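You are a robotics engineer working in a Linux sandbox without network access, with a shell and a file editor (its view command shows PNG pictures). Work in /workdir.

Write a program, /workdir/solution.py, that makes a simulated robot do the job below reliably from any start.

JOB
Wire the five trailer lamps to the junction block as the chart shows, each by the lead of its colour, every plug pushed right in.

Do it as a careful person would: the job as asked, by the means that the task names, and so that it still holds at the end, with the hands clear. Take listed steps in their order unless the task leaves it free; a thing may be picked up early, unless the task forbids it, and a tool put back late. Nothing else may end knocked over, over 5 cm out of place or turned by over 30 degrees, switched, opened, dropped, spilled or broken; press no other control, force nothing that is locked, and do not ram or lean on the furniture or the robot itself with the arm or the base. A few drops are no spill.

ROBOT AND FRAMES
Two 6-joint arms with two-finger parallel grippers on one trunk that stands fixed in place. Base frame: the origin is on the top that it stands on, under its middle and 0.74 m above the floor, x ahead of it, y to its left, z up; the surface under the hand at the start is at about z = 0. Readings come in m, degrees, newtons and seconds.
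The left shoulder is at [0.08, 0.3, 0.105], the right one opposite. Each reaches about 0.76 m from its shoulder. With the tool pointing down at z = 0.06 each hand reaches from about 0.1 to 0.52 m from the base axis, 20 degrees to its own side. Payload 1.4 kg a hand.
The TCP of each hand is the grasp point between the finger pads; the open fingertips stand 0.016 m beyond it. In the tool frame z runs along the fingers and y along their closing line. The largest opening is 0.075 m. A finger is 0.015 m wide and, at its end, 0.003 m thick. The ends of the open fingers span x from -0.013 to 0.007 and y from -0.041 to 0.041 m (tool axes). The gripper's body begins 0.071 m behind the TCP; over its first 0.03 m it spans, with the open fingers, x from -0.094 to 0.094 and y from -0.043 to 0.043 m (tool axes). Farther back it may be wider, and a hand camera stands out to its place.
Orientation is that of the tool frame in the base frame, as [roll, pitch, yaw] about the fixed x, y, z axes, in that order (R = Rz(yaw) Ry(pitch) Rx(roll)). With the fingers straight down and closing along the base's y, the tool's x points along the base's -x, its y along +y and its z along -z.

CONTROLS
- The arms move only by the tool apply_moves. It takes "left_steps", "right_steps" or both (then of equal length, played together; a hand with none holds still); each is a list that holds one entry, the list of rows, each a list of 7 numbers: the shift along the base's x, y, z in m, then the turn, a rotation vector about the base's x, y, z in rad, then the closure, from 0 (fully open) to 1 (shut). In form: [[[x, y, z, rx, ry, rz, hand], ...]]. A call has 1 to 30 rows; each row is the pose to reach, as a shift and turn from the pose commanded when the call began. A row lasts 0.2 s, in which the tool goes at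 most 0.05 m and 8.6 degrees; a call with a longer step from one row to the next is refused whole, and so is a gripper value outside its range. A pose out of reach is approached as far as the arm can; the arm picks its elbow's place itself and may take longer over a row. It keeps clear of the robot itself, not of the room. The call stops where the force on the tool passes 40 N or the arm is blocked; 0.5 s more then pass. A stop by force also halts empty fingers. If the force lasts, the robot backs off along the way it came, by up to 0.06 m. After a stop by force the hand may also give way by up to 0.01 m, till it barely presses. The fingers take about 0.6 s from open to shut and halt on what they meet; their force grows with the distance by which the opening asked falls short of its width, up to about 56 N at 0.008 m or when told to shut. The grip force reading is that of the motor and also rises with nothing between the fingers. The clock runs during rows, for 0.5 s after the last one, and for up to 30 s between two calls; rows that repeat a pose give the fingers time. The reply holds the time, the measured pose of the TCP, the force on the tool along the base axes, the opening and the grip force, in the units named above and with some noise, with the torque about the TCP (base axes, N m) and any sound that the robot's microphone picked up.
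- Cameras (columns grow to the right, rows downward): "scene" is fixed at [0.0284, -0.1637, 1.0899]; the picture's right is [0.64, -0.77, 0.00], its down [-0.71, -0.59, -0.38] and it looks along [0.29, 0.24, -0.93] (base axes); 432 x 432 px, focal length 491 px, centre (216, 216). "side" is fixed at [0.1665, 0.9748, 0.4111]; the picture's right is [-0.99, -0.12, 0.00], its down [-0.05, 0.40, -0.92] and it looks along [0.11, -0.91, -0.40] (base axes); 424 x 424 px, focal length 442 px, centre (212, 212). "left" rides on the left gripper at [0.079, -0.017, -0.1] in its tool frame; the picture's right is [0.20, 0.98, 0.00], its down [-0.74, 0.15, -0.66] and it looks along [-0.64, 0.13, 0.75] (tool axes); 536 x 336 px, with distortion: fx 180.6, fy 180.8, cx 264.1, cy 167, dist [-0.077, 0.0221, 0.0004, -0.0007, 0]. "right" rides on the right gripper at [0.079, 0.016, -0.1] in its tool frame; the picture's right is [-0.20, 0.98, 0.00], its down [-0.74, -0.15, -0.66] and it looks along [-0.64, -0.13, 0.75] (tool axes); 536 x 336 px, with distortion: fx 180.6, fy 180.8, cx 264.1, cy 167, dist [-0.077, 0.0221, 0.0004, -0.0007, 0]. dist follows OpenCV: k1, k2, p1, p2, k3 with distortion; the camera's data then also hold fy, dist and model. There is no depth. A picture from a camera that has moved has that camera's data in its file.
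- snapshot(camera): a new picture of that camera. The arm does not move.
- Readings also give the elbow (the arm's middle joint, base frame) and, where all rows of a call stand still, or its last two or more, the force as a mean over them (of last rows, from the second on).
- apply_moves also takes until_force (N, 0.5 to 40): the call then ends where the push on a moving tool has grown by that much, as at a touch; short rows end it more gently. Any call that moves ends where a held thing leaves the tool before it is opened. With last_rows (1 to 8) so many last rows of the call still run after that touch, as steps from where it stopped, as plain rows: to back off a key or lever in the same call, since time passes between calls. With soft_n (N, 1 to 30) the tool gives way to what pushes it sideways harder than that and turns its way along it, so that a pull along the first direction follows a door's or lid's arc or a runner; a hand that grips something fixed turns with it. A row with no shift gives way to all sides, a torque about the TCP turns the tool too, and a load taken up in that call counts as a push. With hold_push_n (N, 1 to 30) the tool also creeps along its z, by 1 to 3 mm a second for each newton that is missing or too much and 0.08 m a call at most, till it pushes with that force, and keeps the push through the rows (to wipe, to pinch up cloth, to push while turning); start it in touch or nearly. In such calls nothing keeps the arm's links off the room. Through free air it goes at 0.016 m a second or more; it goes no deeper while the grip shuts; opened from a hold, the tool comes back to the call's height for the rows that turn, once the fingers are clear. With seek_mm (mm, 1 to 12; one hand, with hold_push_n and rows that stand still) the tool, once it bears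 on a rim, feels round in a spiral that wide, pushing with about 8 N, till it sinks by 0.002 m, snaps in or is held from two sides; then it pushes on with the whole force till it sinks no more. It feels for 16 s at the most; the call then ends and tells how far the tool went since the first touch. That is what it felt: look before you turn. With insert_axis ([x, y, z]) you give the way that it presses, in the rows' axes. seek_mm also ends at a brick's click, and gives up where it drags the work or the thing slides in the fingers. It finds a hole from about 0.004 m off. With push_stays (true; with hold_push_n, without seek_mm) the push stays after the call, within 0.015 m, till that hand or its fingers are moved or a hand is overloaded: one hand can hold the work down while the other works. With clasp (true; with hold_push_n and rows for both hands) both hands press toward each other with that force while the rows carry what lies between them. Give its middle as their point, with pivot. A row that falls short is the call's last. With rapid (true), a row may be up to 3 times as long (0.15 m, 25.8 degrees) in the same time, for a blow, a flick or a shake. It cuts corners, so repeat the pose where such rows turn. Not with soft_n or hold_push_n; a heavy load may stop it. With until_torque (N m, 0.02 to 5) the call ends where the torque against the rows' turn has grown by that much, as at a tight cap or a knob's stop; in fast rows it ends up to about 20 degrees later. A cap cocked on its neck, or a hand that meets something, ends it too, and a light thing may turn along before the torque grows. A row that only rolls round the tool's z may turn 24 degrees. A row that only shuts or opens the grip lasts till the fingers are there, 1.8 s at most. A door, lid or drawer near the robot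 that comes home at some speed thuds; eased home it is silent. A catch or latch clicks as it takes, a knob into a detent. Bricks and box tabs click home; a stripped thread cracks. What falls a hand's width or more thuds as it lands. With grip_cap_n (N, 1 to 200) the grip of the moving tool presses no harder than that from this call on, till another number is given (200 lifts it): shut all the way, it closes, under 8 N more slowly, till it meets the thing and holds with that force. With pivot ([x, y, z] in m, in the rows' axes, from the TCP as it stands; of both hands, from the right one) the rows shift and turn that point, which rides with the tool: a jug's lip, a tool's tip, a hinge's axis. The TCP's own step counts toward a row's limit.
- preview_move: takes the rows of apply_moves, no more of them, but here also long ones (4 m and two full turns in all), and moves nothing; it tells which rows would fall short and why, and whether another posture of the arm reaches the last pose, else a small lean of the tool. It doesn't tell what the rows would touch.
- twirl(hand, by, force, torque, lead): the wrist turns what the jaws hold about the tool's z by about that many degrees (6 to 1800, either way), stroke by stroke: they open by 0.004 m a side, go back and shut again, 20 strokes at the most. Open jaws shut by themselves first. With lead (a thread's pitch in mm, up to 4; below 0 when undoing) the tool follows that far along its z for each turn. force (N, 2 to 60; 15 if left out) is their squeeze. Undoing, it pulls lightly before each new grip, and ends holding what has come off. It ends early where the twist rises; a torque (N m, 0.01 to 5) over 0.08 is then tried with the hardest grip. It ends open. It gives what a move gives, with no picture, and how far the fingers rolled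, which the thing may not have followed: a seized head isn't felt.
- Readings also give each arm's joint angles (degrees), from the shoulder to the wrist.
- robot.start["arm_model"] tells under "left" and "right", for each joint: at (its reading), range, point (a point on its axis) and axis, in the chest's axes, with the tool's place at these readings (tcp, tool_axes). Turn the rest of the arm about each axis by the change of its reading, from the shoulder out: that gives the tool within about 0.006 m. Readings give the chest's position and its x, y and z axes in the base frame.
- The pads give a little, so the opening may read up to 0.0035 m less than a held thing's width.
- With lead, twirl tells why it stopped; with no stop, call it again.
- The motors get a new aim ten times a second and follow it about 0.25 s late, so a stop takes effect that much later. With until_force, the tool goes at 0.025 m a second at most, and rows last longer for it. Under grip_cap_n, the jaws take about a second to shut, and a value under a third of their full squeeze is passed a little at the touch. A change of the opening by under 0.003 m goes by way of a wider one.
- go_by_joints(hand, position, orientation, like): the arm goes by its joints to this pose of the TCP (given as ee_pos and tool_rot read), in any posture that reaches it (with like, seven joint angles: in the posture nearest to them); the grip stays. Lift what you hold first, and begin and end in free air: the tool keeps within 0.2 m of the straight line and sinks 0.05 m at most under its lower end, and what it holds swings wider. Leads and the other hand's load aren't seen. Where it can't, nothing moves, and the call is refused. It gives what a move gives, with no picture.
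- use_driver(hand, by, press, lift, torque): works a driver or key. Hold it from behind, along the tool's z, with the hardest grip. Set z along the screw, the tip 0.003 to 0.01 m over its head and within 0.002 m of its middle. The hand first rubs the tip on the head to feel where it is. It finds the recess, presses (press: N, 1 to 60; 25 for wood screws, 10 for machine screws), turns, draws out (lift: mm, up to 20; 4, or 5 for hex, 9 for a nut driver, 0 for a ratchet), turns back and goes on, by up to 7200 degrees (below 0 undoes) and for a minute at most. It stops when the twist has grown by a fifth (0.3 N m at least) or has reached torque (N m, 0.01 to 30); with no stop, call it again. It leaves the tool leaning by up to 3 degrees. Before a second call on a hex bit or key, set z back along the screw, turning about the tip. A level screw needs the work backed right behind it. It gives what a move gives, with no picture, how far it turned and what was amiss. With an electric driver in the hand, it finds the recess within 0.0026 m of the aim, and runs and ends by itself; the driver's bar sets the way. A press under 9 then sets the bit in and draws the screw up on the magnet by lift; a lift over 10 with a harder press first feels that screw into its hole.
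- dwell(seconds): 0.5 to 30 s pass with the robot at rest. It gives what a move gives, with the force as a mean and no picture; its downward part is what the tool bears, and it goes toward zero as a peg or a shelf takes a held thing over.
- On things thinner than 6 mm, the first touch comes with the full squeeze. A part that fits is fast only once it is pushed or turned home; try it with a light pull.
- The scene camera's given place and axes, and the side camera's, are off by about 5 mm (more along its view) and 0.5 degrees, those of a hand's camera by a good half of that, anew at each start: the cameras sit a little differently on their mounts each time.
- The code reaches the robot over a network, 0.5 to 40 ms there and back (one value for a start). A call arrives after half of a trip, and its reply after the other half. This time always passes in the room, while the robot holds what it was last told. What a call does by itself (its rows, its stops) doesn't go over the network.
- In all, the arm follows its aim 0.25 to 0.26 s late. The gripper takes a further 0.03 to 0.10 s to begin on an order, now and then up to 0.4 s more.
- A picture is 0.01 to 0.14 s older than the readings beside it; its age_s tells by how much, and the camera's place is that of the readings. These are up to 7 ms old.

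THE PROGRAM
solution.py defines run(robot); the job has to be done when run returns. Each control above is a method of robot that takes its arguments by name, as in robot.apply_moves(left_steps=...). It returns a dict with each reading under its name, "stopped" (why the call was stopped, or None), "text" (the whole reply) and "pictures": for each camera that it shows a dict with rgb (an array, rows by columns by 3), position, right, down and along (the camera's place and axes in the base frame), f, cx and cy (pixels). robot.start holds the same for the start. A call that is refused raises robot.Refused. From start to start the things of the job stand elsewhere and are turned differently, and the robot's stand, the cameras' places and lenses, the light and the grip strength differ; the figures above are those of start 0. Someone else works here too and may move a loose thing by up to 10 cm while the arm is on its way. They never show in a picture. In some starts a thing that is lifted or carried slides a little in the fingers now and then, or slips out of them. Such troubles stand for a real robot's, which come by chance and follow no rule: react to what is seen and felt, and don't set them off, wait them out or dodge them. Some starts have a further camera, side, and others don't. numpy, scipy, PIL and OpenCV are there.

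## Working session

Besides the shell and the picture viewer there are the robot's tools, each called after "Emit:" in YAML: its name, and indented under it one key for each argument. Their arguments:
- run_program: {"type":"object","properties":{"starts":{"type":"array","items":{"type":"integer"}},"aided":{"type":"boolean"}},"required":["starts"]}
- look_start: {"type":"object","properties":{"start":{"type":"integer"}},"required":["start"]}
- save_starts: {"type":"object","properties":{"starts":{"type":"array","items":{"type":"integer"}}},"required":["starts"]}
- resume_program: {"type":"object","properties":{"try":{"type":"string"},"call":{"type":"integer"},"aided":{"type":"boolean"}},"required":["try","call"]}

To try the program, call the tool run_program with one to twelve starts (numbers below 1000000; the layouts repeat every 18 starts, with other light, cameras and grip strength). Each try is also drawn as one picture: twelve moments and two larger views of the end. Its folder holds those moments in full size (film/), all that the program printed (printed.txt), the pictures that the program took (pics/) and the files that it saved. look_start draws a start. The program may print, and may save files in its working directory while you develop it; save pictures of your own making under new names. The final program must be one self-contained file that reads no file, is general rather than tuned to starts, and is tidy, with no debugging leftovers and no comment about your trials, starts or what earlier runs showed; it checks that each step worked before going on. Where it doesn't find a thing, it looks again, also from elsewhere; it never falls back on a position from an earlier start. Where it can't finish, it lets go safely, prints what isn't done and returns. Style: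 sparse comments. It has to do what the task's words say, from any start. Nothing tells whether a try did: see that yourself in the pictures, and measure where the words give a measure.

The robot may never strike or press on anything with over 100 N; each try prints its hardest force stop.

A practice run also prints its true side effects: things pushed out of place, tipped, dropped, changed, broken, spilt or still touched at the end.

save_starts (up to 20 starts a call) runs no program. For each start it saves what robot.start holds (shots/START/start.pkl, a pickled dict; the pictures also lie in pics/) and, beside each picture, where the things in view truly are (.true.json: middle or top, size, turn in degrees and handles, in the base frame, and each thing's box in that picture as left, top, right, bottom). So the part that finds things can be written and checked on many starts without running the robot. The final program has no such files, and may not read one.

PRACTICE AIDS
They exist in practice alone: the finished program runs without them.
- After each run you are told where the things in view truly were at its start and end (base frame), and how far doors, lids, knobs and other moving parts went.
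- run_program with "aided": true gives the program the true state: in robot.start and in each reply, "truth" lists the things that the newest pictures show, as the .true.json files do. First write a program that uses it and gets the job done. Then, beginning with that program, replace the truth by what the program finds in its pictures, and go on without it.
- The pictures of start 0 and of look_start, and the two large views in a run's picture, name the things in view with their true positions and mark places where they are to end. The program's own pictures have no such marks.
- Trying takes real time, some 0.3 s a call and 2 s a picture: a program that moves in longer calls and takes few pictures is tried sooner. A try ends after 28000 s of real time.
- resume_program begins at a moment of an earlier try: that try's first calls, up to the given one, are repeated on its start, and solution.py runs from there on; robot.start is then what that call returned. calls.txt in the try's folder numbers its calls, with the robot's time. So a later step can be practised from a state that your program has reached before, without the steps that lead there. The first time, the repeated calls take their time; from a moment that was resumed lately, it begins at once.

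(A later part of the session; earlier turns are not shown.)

```bash
cd /workdir; cat src/a_base.py src/b_view.py src/c_board.py
```

```text
import functools
import itertools

import cv2
import numpy as np
from scipy import ndimage, sparse
from scipy.optimize import linear_sum_assignment
from scipy.sparse.csgraph import dijkstra
from scipy.spatial.transform import Rotation

HANDS = ("left", "right")
COLOURS = ("yellow", "white", "brown", "green", "blue")
X, Y, Z = np.eye(3)
DOWN = np.diag([-1.0, 1.0, -1.0])

# Plug, measured along its axis from the barrel's front face.
PIN, BARREL, BOOT = 0.0085, 0.0286, 0.0395
RADIUS = 0.0065
LEAD_RADIUS, LEAD_LENGTH = 0.0023, 0.55

# Sockets along the board, from the middle of the junction block; all lie in one upright plane.
SOCKETS = {
    "left tail": 0.3126, "left side": 0.1855,
    "1": 0.08, "2": 0.04, "3": 0.0, "4": -0.04, "5": -0.08,
    "plate": -0.1853, "right side": -0.3055, "right tail": -0.4320,
}
SOCKET_Z = 0.035
# Housings: socket at the middle, width, depth, height, colour of the lens.
HOUSINGS = (
    ("left tail", 0.120, 0.100, 0.072, "red"), ("left side", 0.076, 0.050, 0.072, "orange"),
    ("3", 0.222, 0.085, 0.060, None), ("plate", 0.072, 0.055, 0.072, None),
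    ("right side", 0.076, 0.050, 0.072, "orange"), ("right tail", 0.120, 0.100, 0.072, "red"),
)

# A finger in the tool frame: z, x of its flared edge, thickness. Its straight edge is at x = 0.007.
FINGER = np.array([(0.016, -0.0035, 0.0015), (0.010, -0.0102, 0.0028), (0.001, -0.0174, 0.0043),
                   (-0.013, -0.0263, 0.0067), (-0.030, -0.0376, 0.0137), (-0.047, -0.094, 0.024),
                   (-0.062, -0.094, 0.030)])
PALM = np.array(list(itertools.product((-0.085, 0.012), (-0.05, 0.05), (-0.062, -0.1))))
# Where the axis of a held plug crosses the pads, and how far behind the barrel's front that is.
PAD = np.array([0.0015, 0.0, 0.012])
HOLD = 0.017
# The fingers lean this far toward the pin, so that they clear the housings when the plug is home.
LEAN = 35


def unit(v):
    v = np.asarray(v, float)
    return v / (np.linalg.norm(v, axis=-1, keepdims=True) + 1e-12)


def turn(vec):
    return Rotation.from_rotvec(vec).as_matrix()


def turn_of(mat):
    return Rotation.from_matrix(mat).as_rotvec()


def about(axis, degrees):
    return turn(axis * np.radians(degrees))


def heading(v):
    return float(np.degrees(np.arctan2(v[1], v[0])))


def toward(degrees):
    return np.array([np.cos(np.radians(degrees)), np.sin(np.radians(degrees)), 0.0])


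def wrap(degrees):
    return (degrees + 180) % 360 - 180


def ramp(v, low, high):
    return np.clip((v - low) / (high - low), 0, 1)


def attitude(yaw, lean, roll=0.0):
    """Tool axes: the camera looks toward yaw, the fingers lean that way and roll about it."""
    return about(Z, yaw) @ about(X, roll) @ about(Y, -lean) @ DOWN


def angles(R):
    """Yaw, lean and roll of these tool axes."""
    yaw, roll, lean = Rotation.from_matrix(R @ DOWN).as_euler("ZXY", degrees=True)
    return np.array([yaw, -lean, roll])


def tip_depth(R, opening):
    """How far the lowest corner of the fingertips lies under the TCP."""
    return -min((R @ [x, side * (opening / 2 + 0.0007), 0.016])[2] for x in (-0.0035, 0.007) for side in (-1, 1))


def apart(a, b):
    """Distance across the table."""
    return np.linalg.norm((np.asarray(a) - b)[..., :2], axis=-1)


def grid(origin, across, down, columns, rows):
    return (np.asarray(origin, float) + np.arange(columns)[None, :, None] * np.asarray(across)
            + np.arange(rows)[:, None, None] * np.asarray(down))


def solve(residual, x, steps, rounds=6, soft=2.0):
    """Gauss-Newton; residual(x) gives the measured terms (robustly weighted) and the prior terms."""
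    x = np.array(x, float)
    for _ in range(rounds):
        data, prior = residual(x)
        r = np.r_[data, prior]
        jac = np.stack([(np.concatenate(residual(x + d)) - r) / d.sum() for d in np.diag(steps)], 1)
        w = np.r_[1 / (1 + (data / soft) ** 2), np.ones(len(prior))]
        x -= np.linalg.solve(jac.T @ (jac * w[:, None]), jac.T @ (w * r))
    return x


# How each lead changes the red, green and blue of the table under it.
TINT = {"yellow": (0.43, 0.29, -0.86), "white": (0.33, 0.51, 0.8), "brown": (-0.42, -0.64, -0.64),
        "green": (-0.79, -0.27, -0.54), "blue": (-0.8, -0.51, 0.26)}
# Weights on red, green and blue that are high on a plug of that colour and low beside it.
SIGNAL = {"yellow": (0.2, 1.8, -2.0), "green": (-2.5, 2.5, 0.0), "blue": (-1.2, 0.0, 1.2),
          "brown": (5.5, -4.0, -1.5), "white": (0.3, 0.4, 0.7)}
HUE = 2.5


class View:
    """A picture with its camera. What is worked out from it is kept for the last few pictures only."""

    def __init__(self, picture):
        self.rgb = np.asarray(picture["rgb"])
        self.p = np.array(picture["position"], float)
        u, _, vt = np.linalg.svd(np.array([picture[k] for k in ("right", "down", "along")], float).T)
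        self.R = u @ vt
        self.K = np.array([[picture["f"], 0, picture["cx"] - 0.5],
                           [0, picture.get("fy", picture["f"]), picture["cy"] - 0.5], [0, 0, 1.0]])
        self.dist = np.array(picture.get("dist", np.zeros(5)), float)
        self.own = np.zeros(self.rgb.shape[:2], np.float32)
        self.table = self.table_colour()

    @property
    def tone(self):
        return self.rgb.astype(np.float32) / self.table

    @property
    @functools.lru_cache(2)
    def grey(self):
        return self.tone.mean(2)

    def project(self, points, p=None, R=None):
        q = (np.asarray(points, float) - (self.p if p is None else p)) @ (self.R if R is None else R)
        depth = np.maximum(q[..., 2], 1e-4)
        x, y = q[..., 0] / depth, q[..., 1] / depth
        r = np.minimum(x * x + y * y, 6)
        k1, k2, p1, p2, k3 = self.dist
        f = 1 + r * (k1 + r * (k2 + r * k3))
        u = x * f + 2 * p1 * x * y + p2 * (r + 2 * x * x)
        v = y * f + p1 * (r + 2 * y * y) + 2 * p2 * x * y
        return np.stack([self.K[0, 0] * u + self.K[0, 2], self.K[1, 1] * v + self.K[1, 2]], -1)

    def rays(self, uv):
        flat = cv2.undistortPointsIter(np.asarray(uv, float).reshape(-1, 1, 2), self.K, self.dist,
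                                       None, None, (3, 30, 1e-8))[:, 0]
        return unit(np.c_[flat, np.ones(len(flat))] @ self.R.T)

    def inside(self, uv, margin=1):
        rows, columns = self.own.shape
        return ((uv[..., 0] >= margin) & (uv[..., 0] < columns - margin)
                & (uv[..., 1] >= margin) & (uv[..., 1] < rows - margin))

    def visible(self, uv):
        return self.inside(uv) & (self.sample(self.own, uv) < 0.3)

    def resolves(self, points):
        """Whether these points of the table are near enough, and seen steeply enough, to make out a plug."""
        distance = np.linalg.norm(points - self.p, axis=-1)
        return (distance < 0.0034 * self.K[0, 0]) & (self.p[2] - points[..., 2] > 0.22 * distance)

    @staticmethod
    def sample(image, uv, mode=cv2.INTER_LINEAR):
        uv = np.clip(uv, -10, 2000).astype(np.float32)
        if uv.ndim == 2:
            return cv2.remap(image, uv[None, :, 0], uv[None, :, 1], mode)[0]
        return cv2.remap(image, uv[..., 0], uv[..., 1], mode)

    def table_colour(self):
        uv = self.project(grid([0.0, -0.55, 0], 0.005 * X, 0.005 * Y, 90, 220))
        rgb = self.rgb.astype(np.float32) + 1
        for some in (self.sample(rgb, uv)[self.inside(uv)], rgb[::3, ::3].reshape(-1, 3)):
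            red, blue = np.log(some[:, 0] / some[:, 1]), np.log(some[:, 2] / some[:, 1])
            tan = (red > 0.02) & (red < 0.3) & (blue < -0.08) & (blue > -0.45) & (some[:, 1] > 90)
            if tan.sum() > 100:
                return np.median(some[tan], 0)
        return np.median(some, 0)

    @functools.lru_cache(4)
    def masks(self):
        tone = cv2.GaussianBlur(self.tone, (0, 0), 0.6)
        light = np.maximum(tone[..., 1], 0.2)
        red = tone[..., 0] - tone[..., 1]
        blue = tone[..., 2] - tone[..., 1] - 0.1 * ramp(light, 1.0, 0.3)
        r, b = red / light, blue / light
        beside_blue = ramp(ndimage.maximum_filter(b, 5), 0.36, 0.46) * ramp(light, 1.2, 1.0)
        return {
            "yellow": ramp(b, -0.14, -0.34) * ramp(r, 0.3, 0.2) * ramp(r, -0.16, -0.06),
            "green": ramp(r, -0.1, -0.3) * ramp(b, 0.08, -0.02),
            "blue": ramp(b, 0.26, 0.5) * ramp(r, -0.04, -0.14),
            "brown": ramp(r, 0.11, 0.23) * ramp(r, 0.65, 0.5) * ramp(b, -0.42, -0.3) * ramp(b, 0.16, 0.06),
            "white": (ramp(blue, 0.04, 0.11) * ramp(b, 0.36, 0.27) * ramp(light, 0.55, 0.85)
                      * ramp(np.abs(r + 0.05), 0.2, 0.14) * (1 - beside_blue)),
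            "red": ramp(r, 0.9, 1.3) * ramp(b, -0.1, 0.05) * ramp(red, 0.25, 0.4),
            "orange": ramp(r, 0.3, 0.45) * ramp(b, -0.2, -0.35) * ramp(red, 0.25, 0.35),
        }

    def mask(self, colour):
        """How much each pixel looks like that colour, from 0 to 1."""
        return np.asarray(self.masks()[colour], np.float32)

    def leads(self):
        """Like the masks, but also for leads so thin that they only tint the table."""
        smooth = cv2.GaussianBlur(self.tone, (0, 0), 1.1)
        ground = cv2.medianBlur(np.clip(smooth * 128, 0, 255).astype(np.uint8), 17) / 128
        tint = (smooth - ground) / np.maximum(ground, 0.3)
        tint -= 0.6 * tint.mean(2, keepdims=True)
        strong = ramp(np.linalg.norm(tint, axis=2), 0.025, 0.08) * ramp(np.abs(ground - 1).max(2), 0.6, 0.45)
        ways = unit(tint)
        thin = {colour: strong * ramp(ways @ unit(np.subtract(way, 0.6 * np.mean(way))), 0.9, 0.96) for colour, way in TINT.items()}
        return {colour: np.maximum(shown, (colour != "white") * self.mask(colour)).astype(np.float32) for colour, shown in thin.items()}

    @functools.lru_cache(4)
    def signals(self, colour):
        """Pictures that are high on a plug of that colour and low beside it; white needs its hue as well."""
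        signals = [self.tone @ np.array(SIGNAL[colour], np.float32)]
        if colour == "white":
            tone = cv2.GaussianBlur(self.tone, (0, 0), 0.5)
            signals.append(HUE * (tone[..., 2] - tone[..., :2].mean(2)) / (tone.mean(2) + 0.05))
        return signals

    def clutter(self, but):
        return np.max([self.mask(colour) for colour in COLOURS if colour != but], 0)

    def hide(self, points):
        uv = np.round(self.project(points) * 8).astype(np.int32)
        cv2.fillConvexPoly(self.own, cv2.convexHull(uv), 1.0, cv2.LINE_8, 3)

    def hide_ball(self, centre, radius):
        across = unit(np.cross(centre - self.p, self.R[:, 1]))
        rim = centre + radius * np.array([turn(unit(centre - self.p) * a) @ across for a in np.arange(12) * np.pi / 6])
        if (unit(rim - self.p) @ self.R[:, 2]).min() > 0.15:
            self.hide(rim)

    def hide_gripper(self, tcp, tool, width):
        for side in (-1, 1):
            rings = [[(x, side * (width / 2 + y), z) for x, y in ((flare, 0), (0.007, 0), (0.007, thick), (flare, thick / 2))]
                     for z, flare, thick in FINGER]
            for a, b in zip(rings, rings[1:]):
                self.hide(tcp + np.array(a + b) @ tool.T)
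        self.hide(tcp + PALM @ tool.T)
        self.own = cv2.dilate(self.own, np.ones((3, 3), np.uint8))

    def drops(self, signals, uv, normal, reach):
        """How steeply the signals fall at steps along each normal: the steps, their pixels and the falls."""
        steps = np.arange(-reach - 2, reach + 2.01, 0.5)
        line = uv[:, None] + steps[None, :, None] * normal[:, None]
        sideways = normal[:, None, ::-1] * [0.6, -0.6]
        profiles = [sum(self.sample(signal, line + k * sideways, cv2.INTER_CUBIC) for k in (-1, 0, 1)) / 3 for signal in signals]
        return steps, line, np.maximum(-2 * ndimage.gaussian_filter1d(profiles, 1.3, axis=2, order=1, mode="nearest"), 0).sum(0)

    def align(self, signals, uv, normal, reach):
        """The shift that lays this whole outline on falls of the signals."""
        steps, _, drop = self.drops(signals, uv, normal, reach)
        shifts = np.array([shift for shift in itertools.product(steps, steps) if np.hypot(*shift) <= reach])
        at = np.round((shifts @ normal.T - steps[0]) / 0.5).astype(int)
        merit = np.sqrt(np.minimum(drop, 0.2) + 0.01)[np.arange(len(uv)), at].mean(1)
        return shifts[np.argmax(merit * (1 - 0.1 * np.sum(shifts ** 2, 1) / reach ** 2))]

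    def edges(self, signals, uv, normal, reach, weight=None):
        """Where the signals fall most along each normal: the pixels, the falls and the weights just inside."""
        steps, line, drop = self.drops(signals, uv, normal, reach)
        inner = np.ones_like(drop) if weight is None else self.sample(weight, line - 1.5 * normal[:, None])
        merit = drop * (0.25 + inner) * np.exp(-0.5 * (steps / reach) ** 2)
        n, k = np.arange(len(uv)), 3 + np.argmax(merit[:, 3:-3], 1)
        for _ in range(2):
            k = k + np.argmax(drop[n[:, None], k[:, None] + [-1, 0, 1]], 1) - 1
        a, b, c = drop[n, k - 1], drop[n, k], drop[n, k + 1]
        offset = steps[k] + 0.5 * np.clip(0.5 * (c - a) / np.maximum(2 * b - a - c, 1e-6), -1, 1)
        return uv + offset[:, None] * normal, b * self.inside(uv, 3), inner[n, k]


def peak(score):
    """Sub-pixel row and column of the highest inner value, or None if it lies on the border."""
    i, j = np.unravel_index(np.argmax(score), score.shape)
    if not (0 < i < score.shape[0] - 1 and 0 < j < score.shape[1] - 1):
        return None
    top = 2 * score[i, j] + 1e-9
    return (i + 0.5 * (score[i + 1, j] - score[i - 1, j]) / (top - score[i + 1, j] - score[i - 1, j]),
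            j + 0.5 * (score[i, j + 1] - score[i, j - 1]) / (top - score[i, j + 1] - score[i, j - 1]))


class Board:
    """The row of lamps and the block: x runs into the sockets, y to the left."""

    PIXEL = 0.0005
    RING = np.exp(-((np.hypot(*np.mgrid[-18:19, -18:19]) * PIXEL - 0.0056) / 0.0014) ** 2).astype(np.float32)

    def __init__(self, origin, yaw):
        self.origin, self.yaw = np.array(origin, float), yaw
        self.labels, self.sharpness = {}, {}
        self.filled = {}

    @property
    def R(self):
        return about(Z, self.yaw)

    def world(self, local):
        return self.origin + np.asarray(local, float) @ self.R.T

    def local(self, points):
        return (np.asarray(points, float) - self.origin) @ self.R

    def socket(self, name):
        return self.world([0, SOCKETS[name], SOCKET_Z])

    def seated(self, colour):
        """The sockets that hold a plug of that colour."""
        return [self.socket(name) for name, other in self.filled.items() if other == colour]

    @classmethod
    def from_lenses(cls, views):
        """Coarse place from the red and orange lenses, or None."""
        step, best = 0.004, (0, None)
        for yaw in range(-12, 13, 2):
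            points = grid([0.2, -0.8, 0.069], step * Y, step * X, 400, 130) @ about(Z, yaw).T
            total = 0
            for colour in ("red", "orange"):
                seen = sum(v.sample(v.mask(colour), v.project(points)) for v in views)
                seen = np.minimum(seen, 1.5).astype(np.float32)
                for name, width, depth, _, lens in HOUSINGS:
                    if lens == colour:
                        mean = cv2.blur(seen, (round((width - 0.008) / step), round((depth - 0.008) / step)))
                        total = total + np.roll(mean, (-round(depth / 2 / step), -round(SOCKETS[name] / step)), (0, 1))
            at = np.unravel_index(np.argmax(total), total.shape)
            if total[at] - 0.01 * abs(yaw) > best[0]:
                best = (total[at] - 0.01 * abs(yaw), cls(points[at] * [1, 1, 0], yaw))
        return best[1] if best[0] > 1.2 else None

    def face(self, view, y, z, columns, rows, pose=()):
        """The front plane round (y, z) as a flat grey picture, and which of it can be seen."""
        corner = [0, y + (columns - 1) / 2 * self.PIXEL, z + (rows - 1) / 2 * self.PIXEL]
        uv = view.project(self.world(grid(corner, -self.PIXEL * Y, -self.PIXEL * Z, columns, rows)), *pose)
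        return view.sample(view.grey, uv, cv2.INTER_CUBIC), view.visible(uv)

    def match(self, view, pose, y, z, patch, reach):
        """Pixel at which a patch of the front plane shows, or None."""
        rows, columns = patch.shape
        image, seen = self.face(view, y, z, columns + 2 * reach, rows + 2 * reach, pose)
        seen = ndimage.minimum_filter(seen, 5)[reach:-reach, reach:-reach]
        if seen.mean() < (0.75 if patch is self.RING else 0.35) or patch[seen].std() < 0.5 * patch.std():
            return None
        score = np.nan_to_num(cv2.matchTemplate(image, patch, cv2.TM_CCOEFF_NORMED, mask=seen.astype(np.uint8)))
        at = peak(score)
        if at is None or score.max() < (0.62 if patch is self.RING else 0.8):
            return None
        point = self.world([0, y - (at[1] - reach) * self.PIXEL, z - (at[0] - reach) * self.PIXEL])
        return view.project(point, *pose)

    def candidates(self, view):
        """Pixels that look like a socket's ring or a known label: {feature: (place, pixels, evidence)}."""
        image, seen = self.face(view, -0.06, SOCKET_Z, 1800, 200)
        found = {}
        for key, (y, z, patch) in [("ring", (0, 0, self.RING))] + list(self.labels.items()):
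            middle = round((0.39 - y) / self.PIXEL)
            low, high = (0, 1800) if key == "ring" else (max(middle - 90, 0), min(middle + 90, 1800))
            if seen[:, low:high].mean() < 0.1:
                continue
            score = cv2.matchTemplate(image[:, low:high], patch, cv2.TM_CCOEFF_NORMED)
            floor = 0.55 if key == "ring" else 0.75
            i, j = np.nonzero((score == ndimage.maximum_filter(score, 13)) & (score > floor))
            rows, columns = i + patch.shape[0] // 2, j + low + patch.shape[1] // 2
            keep = seen[rows, columns]
            if not keep.any():
                continue
            local = np.c_[0 * rows, -0.06 + (899.5 - columns) * self.PIXEL, SOCKET_Z + (99.5 - rows) * self.PIXEL]
            hits = view.project(self.world(local[keep])), score[i, j][keep] - floor
            if key == "ring":
                found.update({name: (self.socket(name), hits[0], 2 + 16 * hits[1]) for name in SOCKETS})
            else:
                found[key] = (self.world([0, y, z]), hits[0], 1 + 12 * hits[1])
        return found

    def locate(self, view, pivot, close=False):
        """Corrects the view's camera pose against the board. Gives the features used, if any."""
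        sigma = np.repeat((0.006, 0.0012) if close else (0.035, 0.009), 3)
        p0, R0 = view.p.copy(), view.R.copy()

        def pose(x):
            tilt = turn(x[:3] * sigma[:3])
            return pivot + tilt @ (p0 - pivot) + x[3:] * sigma[3:], tilt @ R0

        x = np.zeros(6) if close else self.search(view, pose)
        if x is None:
            return []
        features = {name: (y, SOCKET_Z, self.RING) for name, y in SOCKETS.items() if name not in self.filled}
        features.update(self.labels)
        for reach in (9, 5):
            hits = {k: self.match(view, pose(x), *v, reach) for k, v in features.items()}
            keys = [k for k in hits if hits[k] is not None]
            if not keys:
                return []
            places = np.array([self.world([0, *features[k][:2]]) for k in keys])
            pixels = np.array([hits[k] for k in keys])
            x = solve(lambda x: ((view.project(places, *pose(x)) - pixels).ravel() / 0.3, x), x, [0.01] * 6, 4)
        view.p, view.R = pose(x)
        return [k for k, miss in zip(keys, np.linalg.norm(view.project(places) - pixels, axis=1)) if miss < 1.0]

    def search(self, view, pose):
        found = [v for k, v in self.candidates(view).items() if k not in self.filled]
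        if not found:
            return None
        places = np.array([v[0] for v in found])
        base = view.project(places)
        jac = np.stack([(view.project(places, *pose(d)) - base) / 0.1 for d in 0.1 * np.eye(6)], -1)
        pairs = [(n, uv - base[n], gain) for n, v in enumerate(found) for uv, gain in zip(*v[1:])]
        owner, shift, gain = (np.array(column) for column in zip(*pairs))
        return self.associate(jac[owner], shift, gain, owner)

    @staticmethod
    def associate(jac, shift, gain, owner):
        """The pose change that best explains the candidates, grown greedily from each likely one."""
        def fits(x, cov):
            spread = jac @ cov @ jac.transpose(0, 2, 1) + 1.5 ** 2 * np.eye(2)
            miss = shift - jac @ x
            inverse = np.linalg.inv(spread)
            return np.einsum("ni,nij,nj->n", miss, inverse, miss), miss, inverse

        first = fits(np.zeros(6), np.eye(6))[0]
        best = (0, None)
        for seed in np.argsort(first / 2 - gain)[:25]:
            x, cov, total, n = np.zeros(6), np.eye(6), 0, seed
            free = np.ones(len(owner), bool)
            cost, miss, inverse = fits(x, cov)
            while free[n] and cost[n] < 14:
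                total += gain[n] - cost[n] / 2
                kalman = cov @ jac[n].T @ inverse[n]
                x, cov = x + kalman @ miss[n], cov - kalman @ jac[n] @ cov
                free &= owner != owner[n]
                cost, miss, inverse = fits(x, cov)
                n = np.argmax(np.where(free & (cost < 14), gain - cost / 2, -99))
                if gain[n] < cost[n] / 2:
                    break
            if total > best[0]:
                best = (total, x)
        return best[1]

    def learn_labels(self, view, rings):
        """Keeps the print over these rings as patches, to steer by once plugs hide the rings."""
        for name in rings:
            for offset in (0.0,) if name.isdigit() else (-0.02, 0.0, 0.02):
                y, z = SOCKETS[name] + offset, SOCKET_Z + (0.018 if name.isdigit() else 0.014)
                ray = self.world([0, y, z]) - view.p
                sharpness = (ray @ self.R[:, 0]) / (ray @ ray)
                image, seen = self.face(view, y, z, 41, 35 if name.isdigit() else 27)
                if seen.all() and image.std() > 0.05 and sharpness > self.sharpness.get((name, offset), 2.0):
                    self.sharpness[name, offset] = sharpness
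                    self.labels[name, offset] = (y, z, image)
```

```bash
cd /workdir; cat src/d_plug.py src/e_arm.py
```

```text
# Where the barrel's shaded rear rim seems to lie, and by how many pixels blur swells an outline.
REAR = {"yellow": 0.0283, "green": 0.027, "blue": 0.0261, "brown": 0.0294, "white": 0.026}
SWELL = {"yellow": 0.45, "green": 0.6, "blue": 0.55, "brown": -0.1, "white": 0.7}


class Plug:
    """front: middle of the barrel's front face; axis: the way that the pin points."""

    def __init__(self, colour, front, axis, score=0.0):
        self.colour, self.front, self.axis, self.score = colour, np.array(front, float), unit(axis), score
        self.view = None

    def at(self, behind):
        return self.front - np.multiply.outer(behind, self.axis)

    @property
    def middle(self):
        return self.at(BARREL / 2)

    @property
    def pitch(self):
        return float(np.degrees(np.arcsin(self.axis[2])))

    def moved(self, shift, R):
        return Plug(self.colour, shift + R @ self.front, R @ self.axis, self.score)

    def outline(self, eye, from_behind):
        """Points on the outline as seen from eye, a way out of the plug at each, and which of them show."""
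        off = eye - self.front
        lengthwise = off @ self.axis
        off = off - lengthwise * self.axis
        near, side = unit(off), unit(np.cross(self.axis, off))
        edge = np.arccos(min(RADIUS / (np.linalg.norm(off) + 1e-9), 0.9))
        far = 0.0 if from_behind else np.pi
        front = np.radians([-66, -48, -30, -12, 12, 30, 48, 66] if from_behind else [-70, -55, -40, 40, 55, 70])
        rear = np.radians([-72, -58, -44, -30, 30, 44, 58, 72])
        stations = np.linspace(0.002, BARREL - 0.002, 7)
        boot = np.tile([0.006, 0.008, 0.010], 2)
        behind = np.r_[0 * front, 0 * rear + REAR[self.colour], stations, stations, BARREL + boot]
        radius = np.r_[np.full(len(front) + len(rear) + 14, RADIUS), boot_radius(boot)]
        angle = np.r_[far + front, np.pi - far + rear, np.repeat([edge, -edge], 7), np.repeat([edge, -edge], 3)]
        out = np.outer(np.cos(angle), near) + np.outer(np.sin(angle), side)
        points = self.at(behind) + radius[:, None] * out
        along = np.tile(self.axis, (len(angle), 1))
        ends = len(front) + len(rear)
        along[:ends] = np.cross(self.axis, out[:ends])
        out[:len(front)] += self.axis
        out[len(front):ends] -= self.axis
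        normal = unit(np.cross(along, points - eye))
        slope = np.linalg.norm(off) / (abs(lengthwise + BARREL) + 1e-6)
        shows = np.ones(len(angle), bool)
        shows[len(front):ends] = RADIUS * np.abs(np.sin(rear)) > boot_radius(RADIUS * np.cos(rear) / slope) + 0.001
        shows[-6:] = np.hypot(boot * slope, boot_radius(boot)) > RADIUS + 0.001
        return points, normal * np.sign(np.sum(normal * out, 1))[:, None], shows


def boot_radius(behind):
    return np.maximum(0.0047 - 0.165 * behind, LEAD_RADIUS)


def fit_plug(view, make, count, search, hidden=None, swell=0.0):
    """Fits the plug's outline; make(x) gives the plug for count numbers that are each about 0 +- 1."""
    x = np.zeros(count)
    first = make(x)
    from_behind = (view.p - first.middle) @ first.axis < 0

    def residual(x):
        uv = view.project(make(x).outline(view.p, from_behind)[0])
        return (np.sum((uv - pixels) * normal, 1) + SWELL[first.colour] + swell) * sure / 0.5, x

    signals = view.signals(first.colour)
    for stage, reach in enumerate((search, 2.5, 1.5, 1.5)):
        points, out, shows = make(x).outline(view.p, from_behind)
        if hidden:
            shows &= ~hidden(points)
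        if not shows.any():
            return make(x)
        uv = view.project(points)
        normal = unit(view.project(points + 0.0005 * out) - uv)
        if stage:
            pixels, drop, own = view.edges(signals, uv, normal, reach, view.mask(first.colour))
            sure = ramp(drop, 0.015, 0.12) * (0.4 + 0.6 * own) * shows
        else:
            pixels, sure = uv + view.align(signals, uv[shows], normal[shows], reach), 0.5 * shows
        x = solve(residual, x, [0.01] * count, 3, soft=reach)
    plug = make(x)
    miss = residual(x)[0] * 0.5 / np.maximum(sure, 1e-6)
    plug.score = float(np.sum(np.minimum(2 * sure, 1) * (np.abs(miss) < 0.9)) / max(shows.sum(), 12))
    return plug


def on_table(view, guess, height=0.002, search=3, pitch=None, slack=2.5):
    """Refines a plug that lies at about the guessed height and pitch."""
    ray = guess.middle - view.p
    ray = ray / max(-ray[2], 0.01)
    size = 4 * np.linalg.norm(guess.middle - view.p) / view.K[0, 0]
    pitch = guess.pitch if pitch is None else pitch

    def make(x):
        axis = unit(toward(heading(guess.axis) + 10 * x[2]) + np.tan(np.radians(pitch + slack * x[4])) * Z)
        middle = guess.middle + 2 * size * np.array([x[0], x[1], 0]) + height * x[3] * ray
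        return Plug(guess.colour, middle + axis * BARREL / 2, axis)

    return fit_plug(view, make, 5, search)


def follow(view, plug, height):
    """The same plug on the table in a later picture."""
    fit = on_table(view, plug, height, 6)
    return fit if fit.score > 0.55 else max(fit, on_table(view, plug, height, 13), key=lambda p: p.score)


def in_hand(view, tcp, tool, held, slack=(0.003, 0.002, 5.0)):
    """Refines a held plug, in the tool's frame; slack: how far it may have slid along, across and turned."""
    eye = (view.p - tcp) @ tool
    across = np.cross(held.axis, Y)

    def make(x):
        axis = about(Y, slack[2] * x[2]) @ held.axis
        pad = held.at(HOLD) + slack[0] * x[0] * held.axis + slack[1] * x[1] * across + 0.0004 * x[3] * Y
        return Plug(held.colour, pad + HOLD * axis, axis).moved(tcp, tool)

    def hidden(points):
        points = (points - tcp) @ tool
        behind = np.zeros(len(points), bool)
        for y in (0.005, 0.0065, 0.009):
            x, _, z = (eye + (points - eye) * ((y * np.sign(eye[1]) - eye[1]) / (points[:, 1] - eye[1]))[:, None]).T
            behind |= (z < 0.0165) & (x < 0.008) & (x > np.interp(-z, -FINGER[:, 0], FINGER[:, 1])) & (z < points[:, 2] + 0.003)
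        return behind

    return fit_plug(view, make, 4, 3, hidden, 0.3).moved(-tool.T @ tcp, tool.T)


def as_held(view, tcp, tool, held, taken):
    """The held plug as this picture shows it; unchanged if it can't be made out.

    It may have slid since it was taken, but the pads hardly let it tip; the fingers' shadow can make it look tipped.
    """
    def merit(fit):
        return fit.score - 0.5 * ramp(np.degrees(np.linalg.norm(fit.axis - taken.axis)), 4, 14)

    best = in_hand(view, tcp, tool, held)
    if merit(best) < 0.6:
        for slide in (0, -0.008, 0.006, -0.015):
            fit = in_hand(view, tcp, tool, taken.moved(slide * taken.axis, np.eye(3)))
            best = fit if merit(fit) > merit(best) + 0.06 else best
    return best if merit(best) > 0.35 else held


def in_socket(view, board, name, colour):
    """The plug that sits in this socket, wholly or partly."""
    def make(x, gap):
        axis = board.R @ unit([1, 0.07 * x[1], 0.07 * x[2]])
        return Plug(colour, board.socket(name) + 0.0005 * board.R @ [0, x[3], x[4]] - (gap + 0.002 * x[0]) * axis, axis)

    fits = [fit_plug(view, lambda x: make(x, gap), 5, 2) for gap in (0.0, 0.005)]
    return max(fits, key=lambda plug: plug.score)


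def likeness(view, plugs):
    """How well each plug's shape matches its colour's mask: a filled barrel, a bare rim, a lead behind."""
    front = np.array([p.front for p in plugs])[:, None]
    axis = np.array([p.axis for p in plugs])[:, None]
    ray = unit(front - axis * BARREL / 2 - view.p)
    side = unit(np.cross(axis, ray))
    slant = np.abs(np.sum(axis * ray, -1, keepdims=True))
    bulge = RADIUS * np.minimum(slant / np.sqrt(1.001 - slant ** 2), 3)

    def shown(behind, across, swell=0):
        behind, across = (np.array(v, float)[None, :, None] for v in zip(*itertools.product(behind, across)))
        uv = view.project(front - axis * (behind + swell * bulge) + side * across)
        return view.sample(view.mask(plugs[0].colour), uv), view.visible(uv)

    def mean(value, seen):
        return (value * seen).sum(1) / np.maximum(seen.sum(1), 1)

    body, body_seen = shown(np.linspace(0.003, 0.026, 6), (-0.004, 0, 0.004))
    rim = mean(*shown((0.004, 0.014, 0.024), (-0.012, 0.012)))
    ahead = mean(*shown((-0.006, -0.012, -0.018), (-0.003, 0, 0.003), -1))
    neck = mean(*shown((0.040, 0.048), (-0.008, 0.008), 1))
    lead, lead_seen = shown((0.034, 0.040, 0.047, 0.054), (-0.002, 0, 0.002))
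    lead = mean(lead.reshape(-1, 4, 3).max(2), lead_seen[:, 1::3])
    fill = mean(body, body_seen) * ramp(body_seen.mean(1), 0.3, 0.8)
    return fill * (0.65 + 0.35 * np.minimum(lead / np.maximum(0.8 * fill, 0.1), 1)) - 0.8 * rim - 0.6 * ahead - 0.4 * neck


def rated(view, plug):
    plug.score, plug.view = float(likeness(view, [plug])[0] * (0.5 + 0.5 * plug.score)), view
    return plug


def find_plugs(view, colour, plausible, middle=(0.27, 0.0, RADIUS), span=(0.27, 0.68)):
    """The plugs of that colour that lie on the table in this picture, likeliest first."""
    step = 0.002
    points = grid(np.subtract(middle, [*span, 0]), step * Y, step * X, round(2 * span[1] / step), round(2 * span[0] / step))
    uv = view.project(points)
    mask = view.sample(view.mask(colour), uv) * view.visible(uv)
    blob = cv2.GaussianBlur(mask, (0, 0), 2.2) - 0.7 * cv2.GaussianBlur(mask, (0, 0), 8)
    tops = (blob == ndimage.maximum_filter(blob, 9)) & (blob > 0.22) & view.resolves(points)
    spots = (spot for spot in points[tops][np.argsort(-blob[tops])] if plausible(spot, colour))
    found = []
    for spot in itertools.islice(spots, 7):
        guesses = [Plug(colour, spot + toward(a) * (BARREL / 2 + slide), toward(a))
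                   for a in range(0, 360, 12) for slide in (-0.008, -0.004, 0, 0.004, 0.008)]
        scores = likeness(view, guesses)
        if scores.max() < 0.2:
            continue
        best = guesses[np.argmax(scores)]
        turned = guesses[np.argmax(scores - [9 * (guess.axis @ best.axis > -0.5) for guess in guesses])]
        plug = max((rated(view, on_table(view, guess)) for guess in (best, turned)), key=lambda p: p.score)
        if plug.score > 0.25:
            found.append(plug)
    found.sort(key=lambda p: -p.score)
    return [p for n, p in enumerate(found) if all(apart(p.middle, q.middle) > 0.02 for q in found[:n])]


def seek(view, expected, reach, seated):
    """The likeliest loose plug near the expected one, in a close picture whose camera pose is rough; or None."""
    found = []
    for scale in (1, 0.82, 1.18):
        middle = view.p + scale * (expected.middle - view.p)
        guesses = find_plugs(view, expected.colour, lambda *_: True, middle, (scale * reach,) * 2)
        found += [rated(view, on_table(view, guess, 0.01, pitch=0)) for guess in guesses]
    found = [plug for plug in found if plug.score > 0.38 and -0.02 < plug.middle[2] < 0.04
             and all(np.linalg.norm(plug.front - socket) > 0.025 for socket in seated)]
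    return max(found, key=lambda p: p.score + 0.2 * (p.axis @ expected.axis > 0.6) - 2 * apart(p.middle, expected.middle), default=None)


def on_lead(view, colour, point, axis, reach):
    """The nearby stretch of that lead: a point on it, its direction and how well it shows."""
    offsets, turns = np.arange(-reach, reach + 1e-4, 0.0007), np.arange(-30, 31, 5)
    ways = np.array([about(Z, t) @ axis for t in turns])
    centres = point + np.outer(offsets, np.cross(Z, axis))
    line = centres[:, None, None] + ways[None, :, None] * np.linspace(-0.012, 0.012, 9)[:, None]
    shown = view.sample(view.mask(colour), view.project(line.reshape(-1, 9, 3))).mean(1).reshape(len(offsets), -1)
    merit = ndimage.gaussian_filter(shown, (2.5, 0.7)) * (1 - 0.3 * (offsets / reach) ** 2)[:, None]
    i, j = np.unravel_index(np.argmax(merit), merit.shape)
    return centres[i], ways[j], shown[i, j]


def room(view, colour, point, axis, radius):
    """How far from this point of a lead the next thing lies, on its right and on its left."""
    offsets = np.arange(radius + 0.001, 0.025, 0.001)
    free = []
    for side in (-1, 1):
        uv = view.project(grid(point - 0.007 * axis - (radius - LEAD_RADIUS) * Z + side * offsets[0] * np.cross(Z, axis),
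                               0.002 * axis, side * 0.001 * np.cross(Z, axis), 7, len(offsets)))
        own = view.sample(view.mask(colour), uv) * (offsets > radius + 0.006)[:, None]
        taken = np.sort(np.maximum(view.sample(view.clutter(colour), uv), own), 1)[:, -2] > 0.4
        free.append(offsets[np.argmax(taken)] if taken.any() else 0.025)
    return np.array(free)


class Bench:
    """The table from above, put together from several pictures."""

    STEP = 0.004

    def __init__(self, views, board):
        self.views = views
        self.points = grid([0.04, -0.68, LEAD_RADIUS], self.STEP * Y, self.STEP * X, 341, 120)
        fine = self.points[:, :, None] + 0.001 * np.array([(-1, -1, 0), (-1, 1, 0), (1, -1, 0), (1, 1, 0)])
        clear = board.local(self.points)[..., 0] < -0.008
        self.seen = np.zeros(clear.shape, bool)
        self.shown = {colour: np.zeros(clear.shape, np.float32) for colour in COLOURS}
        for view in views:
            uv = view.project(fine).reshape(len(fine), -1, 2)
            good = view.visible(uv).reshape(fine.shape[:3]).all(2) & view.resolves(self.points) & clear
            self.seen |= good
            for colour, mask in view.leads().items():
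                self.shown[colour] = np.maximum(self.shown[colour], view.sample(mask, uv).reshape(fine.shape[:3]).max(2) * good)

    def others(self, colour):
        return np.max([shown for other, shown in self.shown.items() if other != colour], 0) > 0.4

    def clearance(self, colour, points):
        """How far each of these points is from the nearest lead of another colour."""
        free = ndimage.distance_transform_edt(~self.others(colour)).astype(np.float32) * self.STEP
        return View.sample(free, (points - self.points[0, 0])[..., 1::-1] / self.STEP)

    def trace(self, colour, start):
        """Points every 5 mm along that lead from start on, across hidden stretches, as far as it shows."""
        doubt = ramp(self.shown[colour], 0.5, 0.1) * np.where(self.seen & ~self.others(colour), 8.0, 1.0)
        index = np.arange(doubt.size).reshape(doubt.shape)
        rows, columns = doubt.shape
        links = [(index[:rows - i, max(-j, 0):columns - max(j, 0)].ravel(), index[i:, max(j, 0):columns + min(j, 0)].ravel(),
                  np.hypot(i, j) * self.STEP) for i, j in ((0, 1), (1, -1), (1, 0), (1, 1))]
        a, b = (np.concatenate([link[k] for link in links]) for k in (0, 1))
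        length = np.concatenate([np.full(len(link[0]), link[2]) for link in links])
        toll = length * (1 + doubt.flat[a] + doubt.flat[b])
        first = int(np.argmin(apart(self.points, start)))
        cost, before = dijkstra(sparse.csr_matrix((toll, (a, b)), (doubt.size,) * 2), False, first, True, limit=1.3)
        points, support = self.points.reshape(-1, 3), np.zeros(doubt.size)
        for n in np.argsort(cost)[1:np.isfinite(cost).sum()]:
            support[n] = support[before[n]] + self.STEP * (1 - min(doubt.flat[n] * 1.2, 3))
        chain = [int(np.argmax(support))]
        while before[chain[-1]] >= 0:
            chain.append(before[chain[-1]])
        line = ndimage.gaussian_filter1d(points[chain[::-1]], 1.5, axis=0, mode="nearest")
        run = np.r_[0, np.cumsum(apart(line[1:], line[:-1]))]
        return np.stack([np.interp(np.arange(0, run[-1] + 1e-6, 0.005), run, column) for column in line.T], 1)

    def shows(self, colour, points):
        return View.sample(ndimage.maximum_filter(self.shown[colour], 3), (points - self.points[0, 0])[..., 1::-1] / self.STEP)

    def loose_end(self, colour, known):
        """A stand-in for a plug that doesn't show: where its lead goes out of sight, away from the known end."""
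        likeliest = self.points.reshape(-1, 3)[np.argmax(ndimage.gaussian_filter(self.shown[colour], 4))]
        line = self.trace(colour, self.trace(colour, likeliest)[-1] if known is None else known)
        if len(line) < 12:
            return None
        axis = unit(line[-1] - line[-6])
        return Plug(colour, line[-1] + BOOT * axis, axis)


SIDE = {"left": 1, "right": -1}
UPPER_ARM, FOREARM = 0.264, 0.2522
LIMITS = np.array([(-125, -70, 0, -74.25, -80, -118), (125, 110, 150, 101.75, 80, 118)])
# N m for each radian that a joint is held off its aim, from the shoulder to the wrist.
STIFFNESS = (300, 300, 300, 12, 12, 12)
# Balls (x, y, z, radius) that fill a finger, y from its pad, and the rest of the hand.
FINGER_BALLS = np.array([(0.005, 0.001, 0.014, 0.002), (-0.004, 0.001, 0.014, 0.002), (-0.017, 0.001, -0.002, 0.002),
                         (0.005, 0.003, -0.002, 0.002), (-0.027, 0.002, -0.018, 0.003), (0.003, 0.005, -0.018, 0.004),
                         (-0.036, 0.005, -0.032, 0.006), (0.001, 0.008, -0.032, 0.007), (-0.003, 0.011, -0.047, 0.011),
                         (-0.035, 0.011, -0.05, 0.011), (-0.072, 0.01, -0.058, 0.018)])
HAND_BALLS = np.array([(-0.055, 0, -0.09, 0.042), (-0.005, 0, -0.09, 0.035), (0.045, 0, -0.11, 0.02),
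                       (0.085, 0, -0.107, 0.027), (-0.044, 0, -0.15, 0.042)])


def shoulder_of(hand):
    return np.array([0.06, 0.3 * SIDE[hand], 0.105])


class Posture:
    """The joints of an arm whose tool is at p, R; spare is how many degrees the tightest of them has left."""

    def __init__(self, hand, p, R):
        self.p, self.R = p, R
        base = shoulder_of(hand)
        centre = p - 0.044 * R[:, 0] - 0.1662 * R[:, 2]
        out = unit((centre - base) * [1, 1, 0])
        across = np.array([-out[1], out[0], 0.0])
        sideways = R[:, 2] @ across
        link = unit(R[:, 2] - sideways * across)
        wrist, shoulder = centre - 0.074 * link, base + 0.02 * out
        r, h = (wrist - shoulder) @ out, wrist[2] - shoulder[2]
        cosine = (r * r + h * h - UPPER_ARM ** 2 - FOREARM ** 2) / (2 * UPPER_ARM * FOREARM)
        bend = np.arccos(np.clip(cosine, -1, 1))
        rise = np.arctan2(r, h) - np.arctan2(FOREARM * np.sin(bend), UPPER_ARM + FOREARM * np.cos(bend))
        pitch = np.arctan2(link @ out, link[2]) % (2 * np.pi) - rise - bend
        pivot = link[2] * out - (link @ out) * Z
        twist = np.arctan2(-(R[:, 1] @ pivot), R[:, 0] @ pivot)
        self.joints = np.array([np.arctan2(out[1], out[0]), rise, bend, pitch, np.arcsin(sideways), twist])
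        degrees = np.degrees(self.joints)
        self.spare = min((degrees - LIMITS[0]).min(), (LIMITS[1] - degrees).min(), (0.95 - cosine) * 100)
        elbow = shoulder + UPPER_ARM * (np.sin(rise) * out + np.cos(rise) * Z)
        self.points = np.array([base, shoulder, elbow, wrist, centre, centre])
        self.axes = np.array([Z, across, across, across, pivot, R[:, 2]])

    @staticmethod
    def pose(hand, joints):
        yaw, rise, bend, pitch, sideways, twist = joints
        out = toward(np.degrees(yaw))
        upper, fore, link, pivot = (np.sin(a) * out + np.cos(a) * Z for a in np.cumsum([rise, bend, pitch, np.pi / 2]))
        z = np.cos(sideways) * link + np.sin(sideways) * np.cross(Z, out)
        x = np.cos(twist) * pivot + np.sin(twist) * np.cross(z, pivot)
        centre = shoulder_of(hand) + 0.02 * out + UPPER_ARM * upper + FOREARM * fore + 0.074 * link
        return centre + 0.044 * x + 0.1662 * z, np.c_[x, np.cross(z, x), z]

    def strained(self, force, at):
        """The pose to command, so that the soft joints press with this force while the tool stays put."""
        p, R = self.p, self.R
        for point, axis, stiffness in reversed(list(zip(self.points, self.axes, STIFFNESS))):
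            give = turn(axis * (axis @ np.cross(at - point, force)) / stiffness)
            p, R = point + give @ (p - point), give @ R
        return p, R

    def hand_balls(self, opening):
        finger = FINGER_BALLS + [0, opening / 2, 0, 0]
        balls = np.r_[finger, finger * [1, -1, 1, 1], HAND_BALLS]
        return np.c_[self.p + balls[:, :3] @ self.R.T, balls[:, 3]]

    def link_balls(self):
        """Balls that fill the links; the first nine are the shoulder and the upper arm."""
        shoulder, elbow, wrist, centre = self.points[1:5]
        cheeks = shoulder + np.outer((-0.016, 0.016), self.axes[1])
        line = np.r_[cheeks, np.linspace(shoulder, elbow, 7), np.linspace(elbow, wrist, 7)[1:], [centre]]
        return np.c_[line, np.r_[0.036, 0.036, np.full(6, 0.0415), 0.055, 0.06, 0.055, np.full(3, 0.042), 0.055, 0.055]]


def straight(stations, step):
    """Poses along straight lines through these stations, without the first."""
    poses = []
    for (p, R), (goal, final) in zip(stations, stations[1:]):
        vec = turn_of(final @ R.T)
        count = int(max(np.linalg.norm(goal - p) / step, np.linalg.norm(vec) / 0.11)) + 1
        poses += [(p + share * (goal - p), turn(share * vec) @ R) for share in np.arange(1, count + 1) / count]
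    return poses


def swing(hand, stations, step):
    """Poses through these stations with every joint turning evenly, without the first."""
    joints = [Posture(hand, *station).joints for station in stations]
    poses = []
    for start, end in zip(joints, joints[1:]):
        probe = [Posture.pose(hand, q) for q in np.linspace(start, end, 9)]
        rate = max(max(np.linalg.norm(b[0] - a[0]) / step, np.linalg.norm(turn_of(b[1] @ a[1].T)) / 0.125)
                   for a, b in zip(probe, probe[1:]))
        poses += [Posture.pose(hand, q) for q in np.linspace(start, end, int(8 * rate) + 2)[1:]]
    return poses


def finger_outline(width):
    """Points on the outline of the open fingers as the hand's camera sees it, and a point inside for each."""
    z = np.r_[np.arange(0.010, -0.015, -0.003), -0.018, -0.022, -0.026]
    flare, thick = (np.interp(-z, -FINGER[:, 0], FINGER[:, k]) for k in (1, 2))
    ridge, flank = np.c_[0 * z + 0.007, width / 2 + thick, z], np.c_[flare, 0 * z + width / 2, z]
    tip = np.tile([0.0062, width / 2 + 0.0013, 0.0142], (3, 1))
    points = np.r_[ridge, flank, tip]
    along = np.r_[np.gradient(ridge, axis=0), np.gradient(flank, axis=0), 0 * tip + Y]
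    inner = np.r_[flank, ridge, tip - [0.004, 0, 0.008]]
    return [np.r_[a, a * [1, -1, 1]] for a in (points, unit(along), inner)]


class Arm:
    """One arm: its readings, its camera and its moves."""

    def __init__(self, robot, name):
        self.robot, self.name, self.heard, self.popped = robot, name, "", False
        self.take(robot.start)
        self.aim, self.opening = (self.p, self.R), self.width
        view = View(robot.start["pictures"][name])
        self.eye = (view.p - self.p) @ self.R, self.R.T @ view.R
        self.mount = np.zeros(3)
        self.fixes = []
        # Where the far end of the held lead is plugged in, and how far from there the hand may go.
        self.tether = None

    def take(self, reply):
        self.p = np.array(reply[self.name + "_ee_pos"], float)
        self.R = Rotation.from_euler("xyz", reply[self.name + "_tool_rot"], degrees=True).as_matrix()
        self.width, self.force = reply[self.name + "_width"], np.array(reply[self.name + "_ft_force"], float)
        sound = str(reply.get("heard") or "")
        self.heard += sound
        self.popped |= "pop" in sound

    def look(self):
        view = View(self.robot.snapshot(camera=self.name)["pictures"][self.name])
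        self.R = view.R @ self.eye[1].T
        self.p = view.p - self.R @ self.eye[0]
        view.p = view.p + self.R @ self.mount
        view.hide_gripper(self.p, self.R, self.width)
        return view

    def pose_in(self, view):
        """The tool's pose that goes with this view's camera pose."""
        R = view.R @ self.eye[1].T
        return view.p - R @ (self.eye[0] + self.mount), R

    def calibrate(self, views):
        """Finds how the camera sits on its mount, from the outline of the fully open fingers."""
        points, along, inner = finger_outline(0.075)

        def shown(spots, x):
            return views[0].project(spots, self.eye[0] + 0.003 * x, self.eye[1])

        brightest = np.max([view.grey for view in views], 0)
        x = np.zeros(3)
        for reach in (7, 4, 2, 2):
            uv = shown(points, x)
            normal = unit(shown(points + 0.0005 * along, x) - uv)[:, ::-1] * [1, -1]
            normal *= np.sign(np.sum(normal * (uv - shown(inner, x)), 1))[:, None]
            pixels, drop, _ = views[0].edges([-brightest], uv, normal, reach)
            sure = ramp(drop, 0.04, 0.15) / 0.4
            x = solve(lambda x: (np.sum((shown(points, x) - pixels) * normal, 1) * sure, x), x, [0.01] * 3, 4, reach)
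        dbg("mount", self.name, 3 * x, np.median(np.abs(np.sum((shown(points, x) - pixels) * normal, 1))), int((sure > 1).sum()))
        self.mount = 0.003 * x

    def fix(self, p):
        """Shift and tilt from the read pose to the true one, as last measured nearest to p."""
        if not self.fixes:
            return np.zeros(3), np.eye(3)
        return min(reversed(self.fixes), key=lambda f: max(np.linalg.norm(f[0] - p), 0.04))[1:]

    def as_read(self, p, R):
        shift, tilt = self.fix(p)
        return p - shift, tilt.T @ R

    def play(self, poses, opening=None):
        """Commands these poses, a row each. Tells whether they all ran."""
        self.opening = self.opening if opening is None else opening
        closure = float(np.clip(1 - self.opening / 0.075, 0, 1))
        while poses:
            turns = [turn_of(R @ self.aim[1].T) for _, R in poses[:30]]
            count = next((n for n, vec in enumerate(turns) if n and np.linalg.norm(vec) > 1.9), len(turns))
            rows = [[*map(float, p - self.aim[0]), *map(float, vec), closure] for (p, _), vec in zip(poses[:count], turns)]
            try:
                reply = self.robot.apply_moves(**{self.name + "_steps": [rows]})
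            except self.robot.Refused:
                dbg("REFUSED")
                return False
            self.take(reply)
            if reply["stopped"] or "out of reach" in reply["text"]:
                self.aim = self.p, self.R
                return False
            self.aim, poses = poses[count - 1], poses[count:]
        return True

    def go(self, *stations, step=0.04, opening=None, settle=0):
        """Moves in straight lines through these stations, making up for the joints' present lag."""
        lag, turned = self.aim[0] - self.p, self.aim[1] @ self.R.T
        if np.linalg.norm(lag) < 0.014:
            stations = [(p + lag, turned @ R) for p, R in stations]
        poses = straight([self.aim, *stations], step)
        return self.play(poses + poses[-1:] * settle, opening)

    def shift(self, by, **options):
        return self.go((self.p + by, self.R), **options)

    def grip(self, opening):
        return self.play([self.aim] * 2, opening)

    def ease(self):
        """Takes the strain off a tool that bears on something."""
        self.play(straight([self.aim, (self.p, self.R)], 0.02))

    def touch_down(self, p, R, doubt):
        """Lowers the hand toward p, which may be off by doubt in height, until the fingertips rest on the table."""
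        self.go((p + (doubt + 0.003) * Z, R), step=0.008)
        lag, free = self.aim[0] - self.p, min(self.force[2], 3)
        for height in np.arange(doubt - 0.002, -0.024, -0.004):
            ran = self.play(straight([self.aim, (p + lag + height * Z, self.aim[1])], 0.003))
            short = self.p[2] - p[2] - height
            if not ran or short > 0.0033 or short > 0.001 and self.force[2] > free + 7:
                break
        dbg("touch", height * 1e3, (self.p - p) * 1e3)
        if self.force[2] > 5:
            self.play([(self.aim[0] + min((self.force[2] - 3) / 4000, 0.005) * Z, self.aim[1])])

    def slide(self, shifts, axis):
        """Steps through these shifts from the present pose until the tool is held up along axis."""
        start, aim = self.p, self.aim
        for shift in shifts:
            before = self.p
            if not self.play(straight([self.aim, (aim[0] + shift, aim[1])], 0.003)):
                break
            if (start + shift - self.p) @ axis > 0.0035 and (self.p - before) @ axis < 0.0015:
                break

    def push(self, axis, at, shares):
        """Presses along axis through that point, with rising shares of the full force, until something snaps."""
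        posture = Posture(self.name, self.p + 0.003 * axis + 0.0008 * Z, self.R)
        # The arm counts as blocked once it trails its command by 0.1 m.
        full = min(22, 20 * 0.094 / np.linalg.norm(posture.strained(20 * axis, at)[0] - posture.p))
        reached = 0
        for force in full * np.array(shares):
            poses = [posture.strained(f * axis, at) for f in np.linspace(reached, force, 3 + int((force - reached) / 4))[1:]]
            ran, reached = self.play(poses + poses[-1:]), force
            dbg("push", force, "moved", (self.p - posture.p) * 1e3, np.degrees(turn_of(self.R @ posture.R.T)), self.heard)
            if not ran or "snap" in self.heard or -self.force @ axis > 29:
                break
        if ran:
            self.play([posture.strained(f * axis, at) for f in np.linspace(reached, 0, 6)[1:]])
        dbg("relaxed", (self.p - posture.p) * 1e3)
        self.ease()
```

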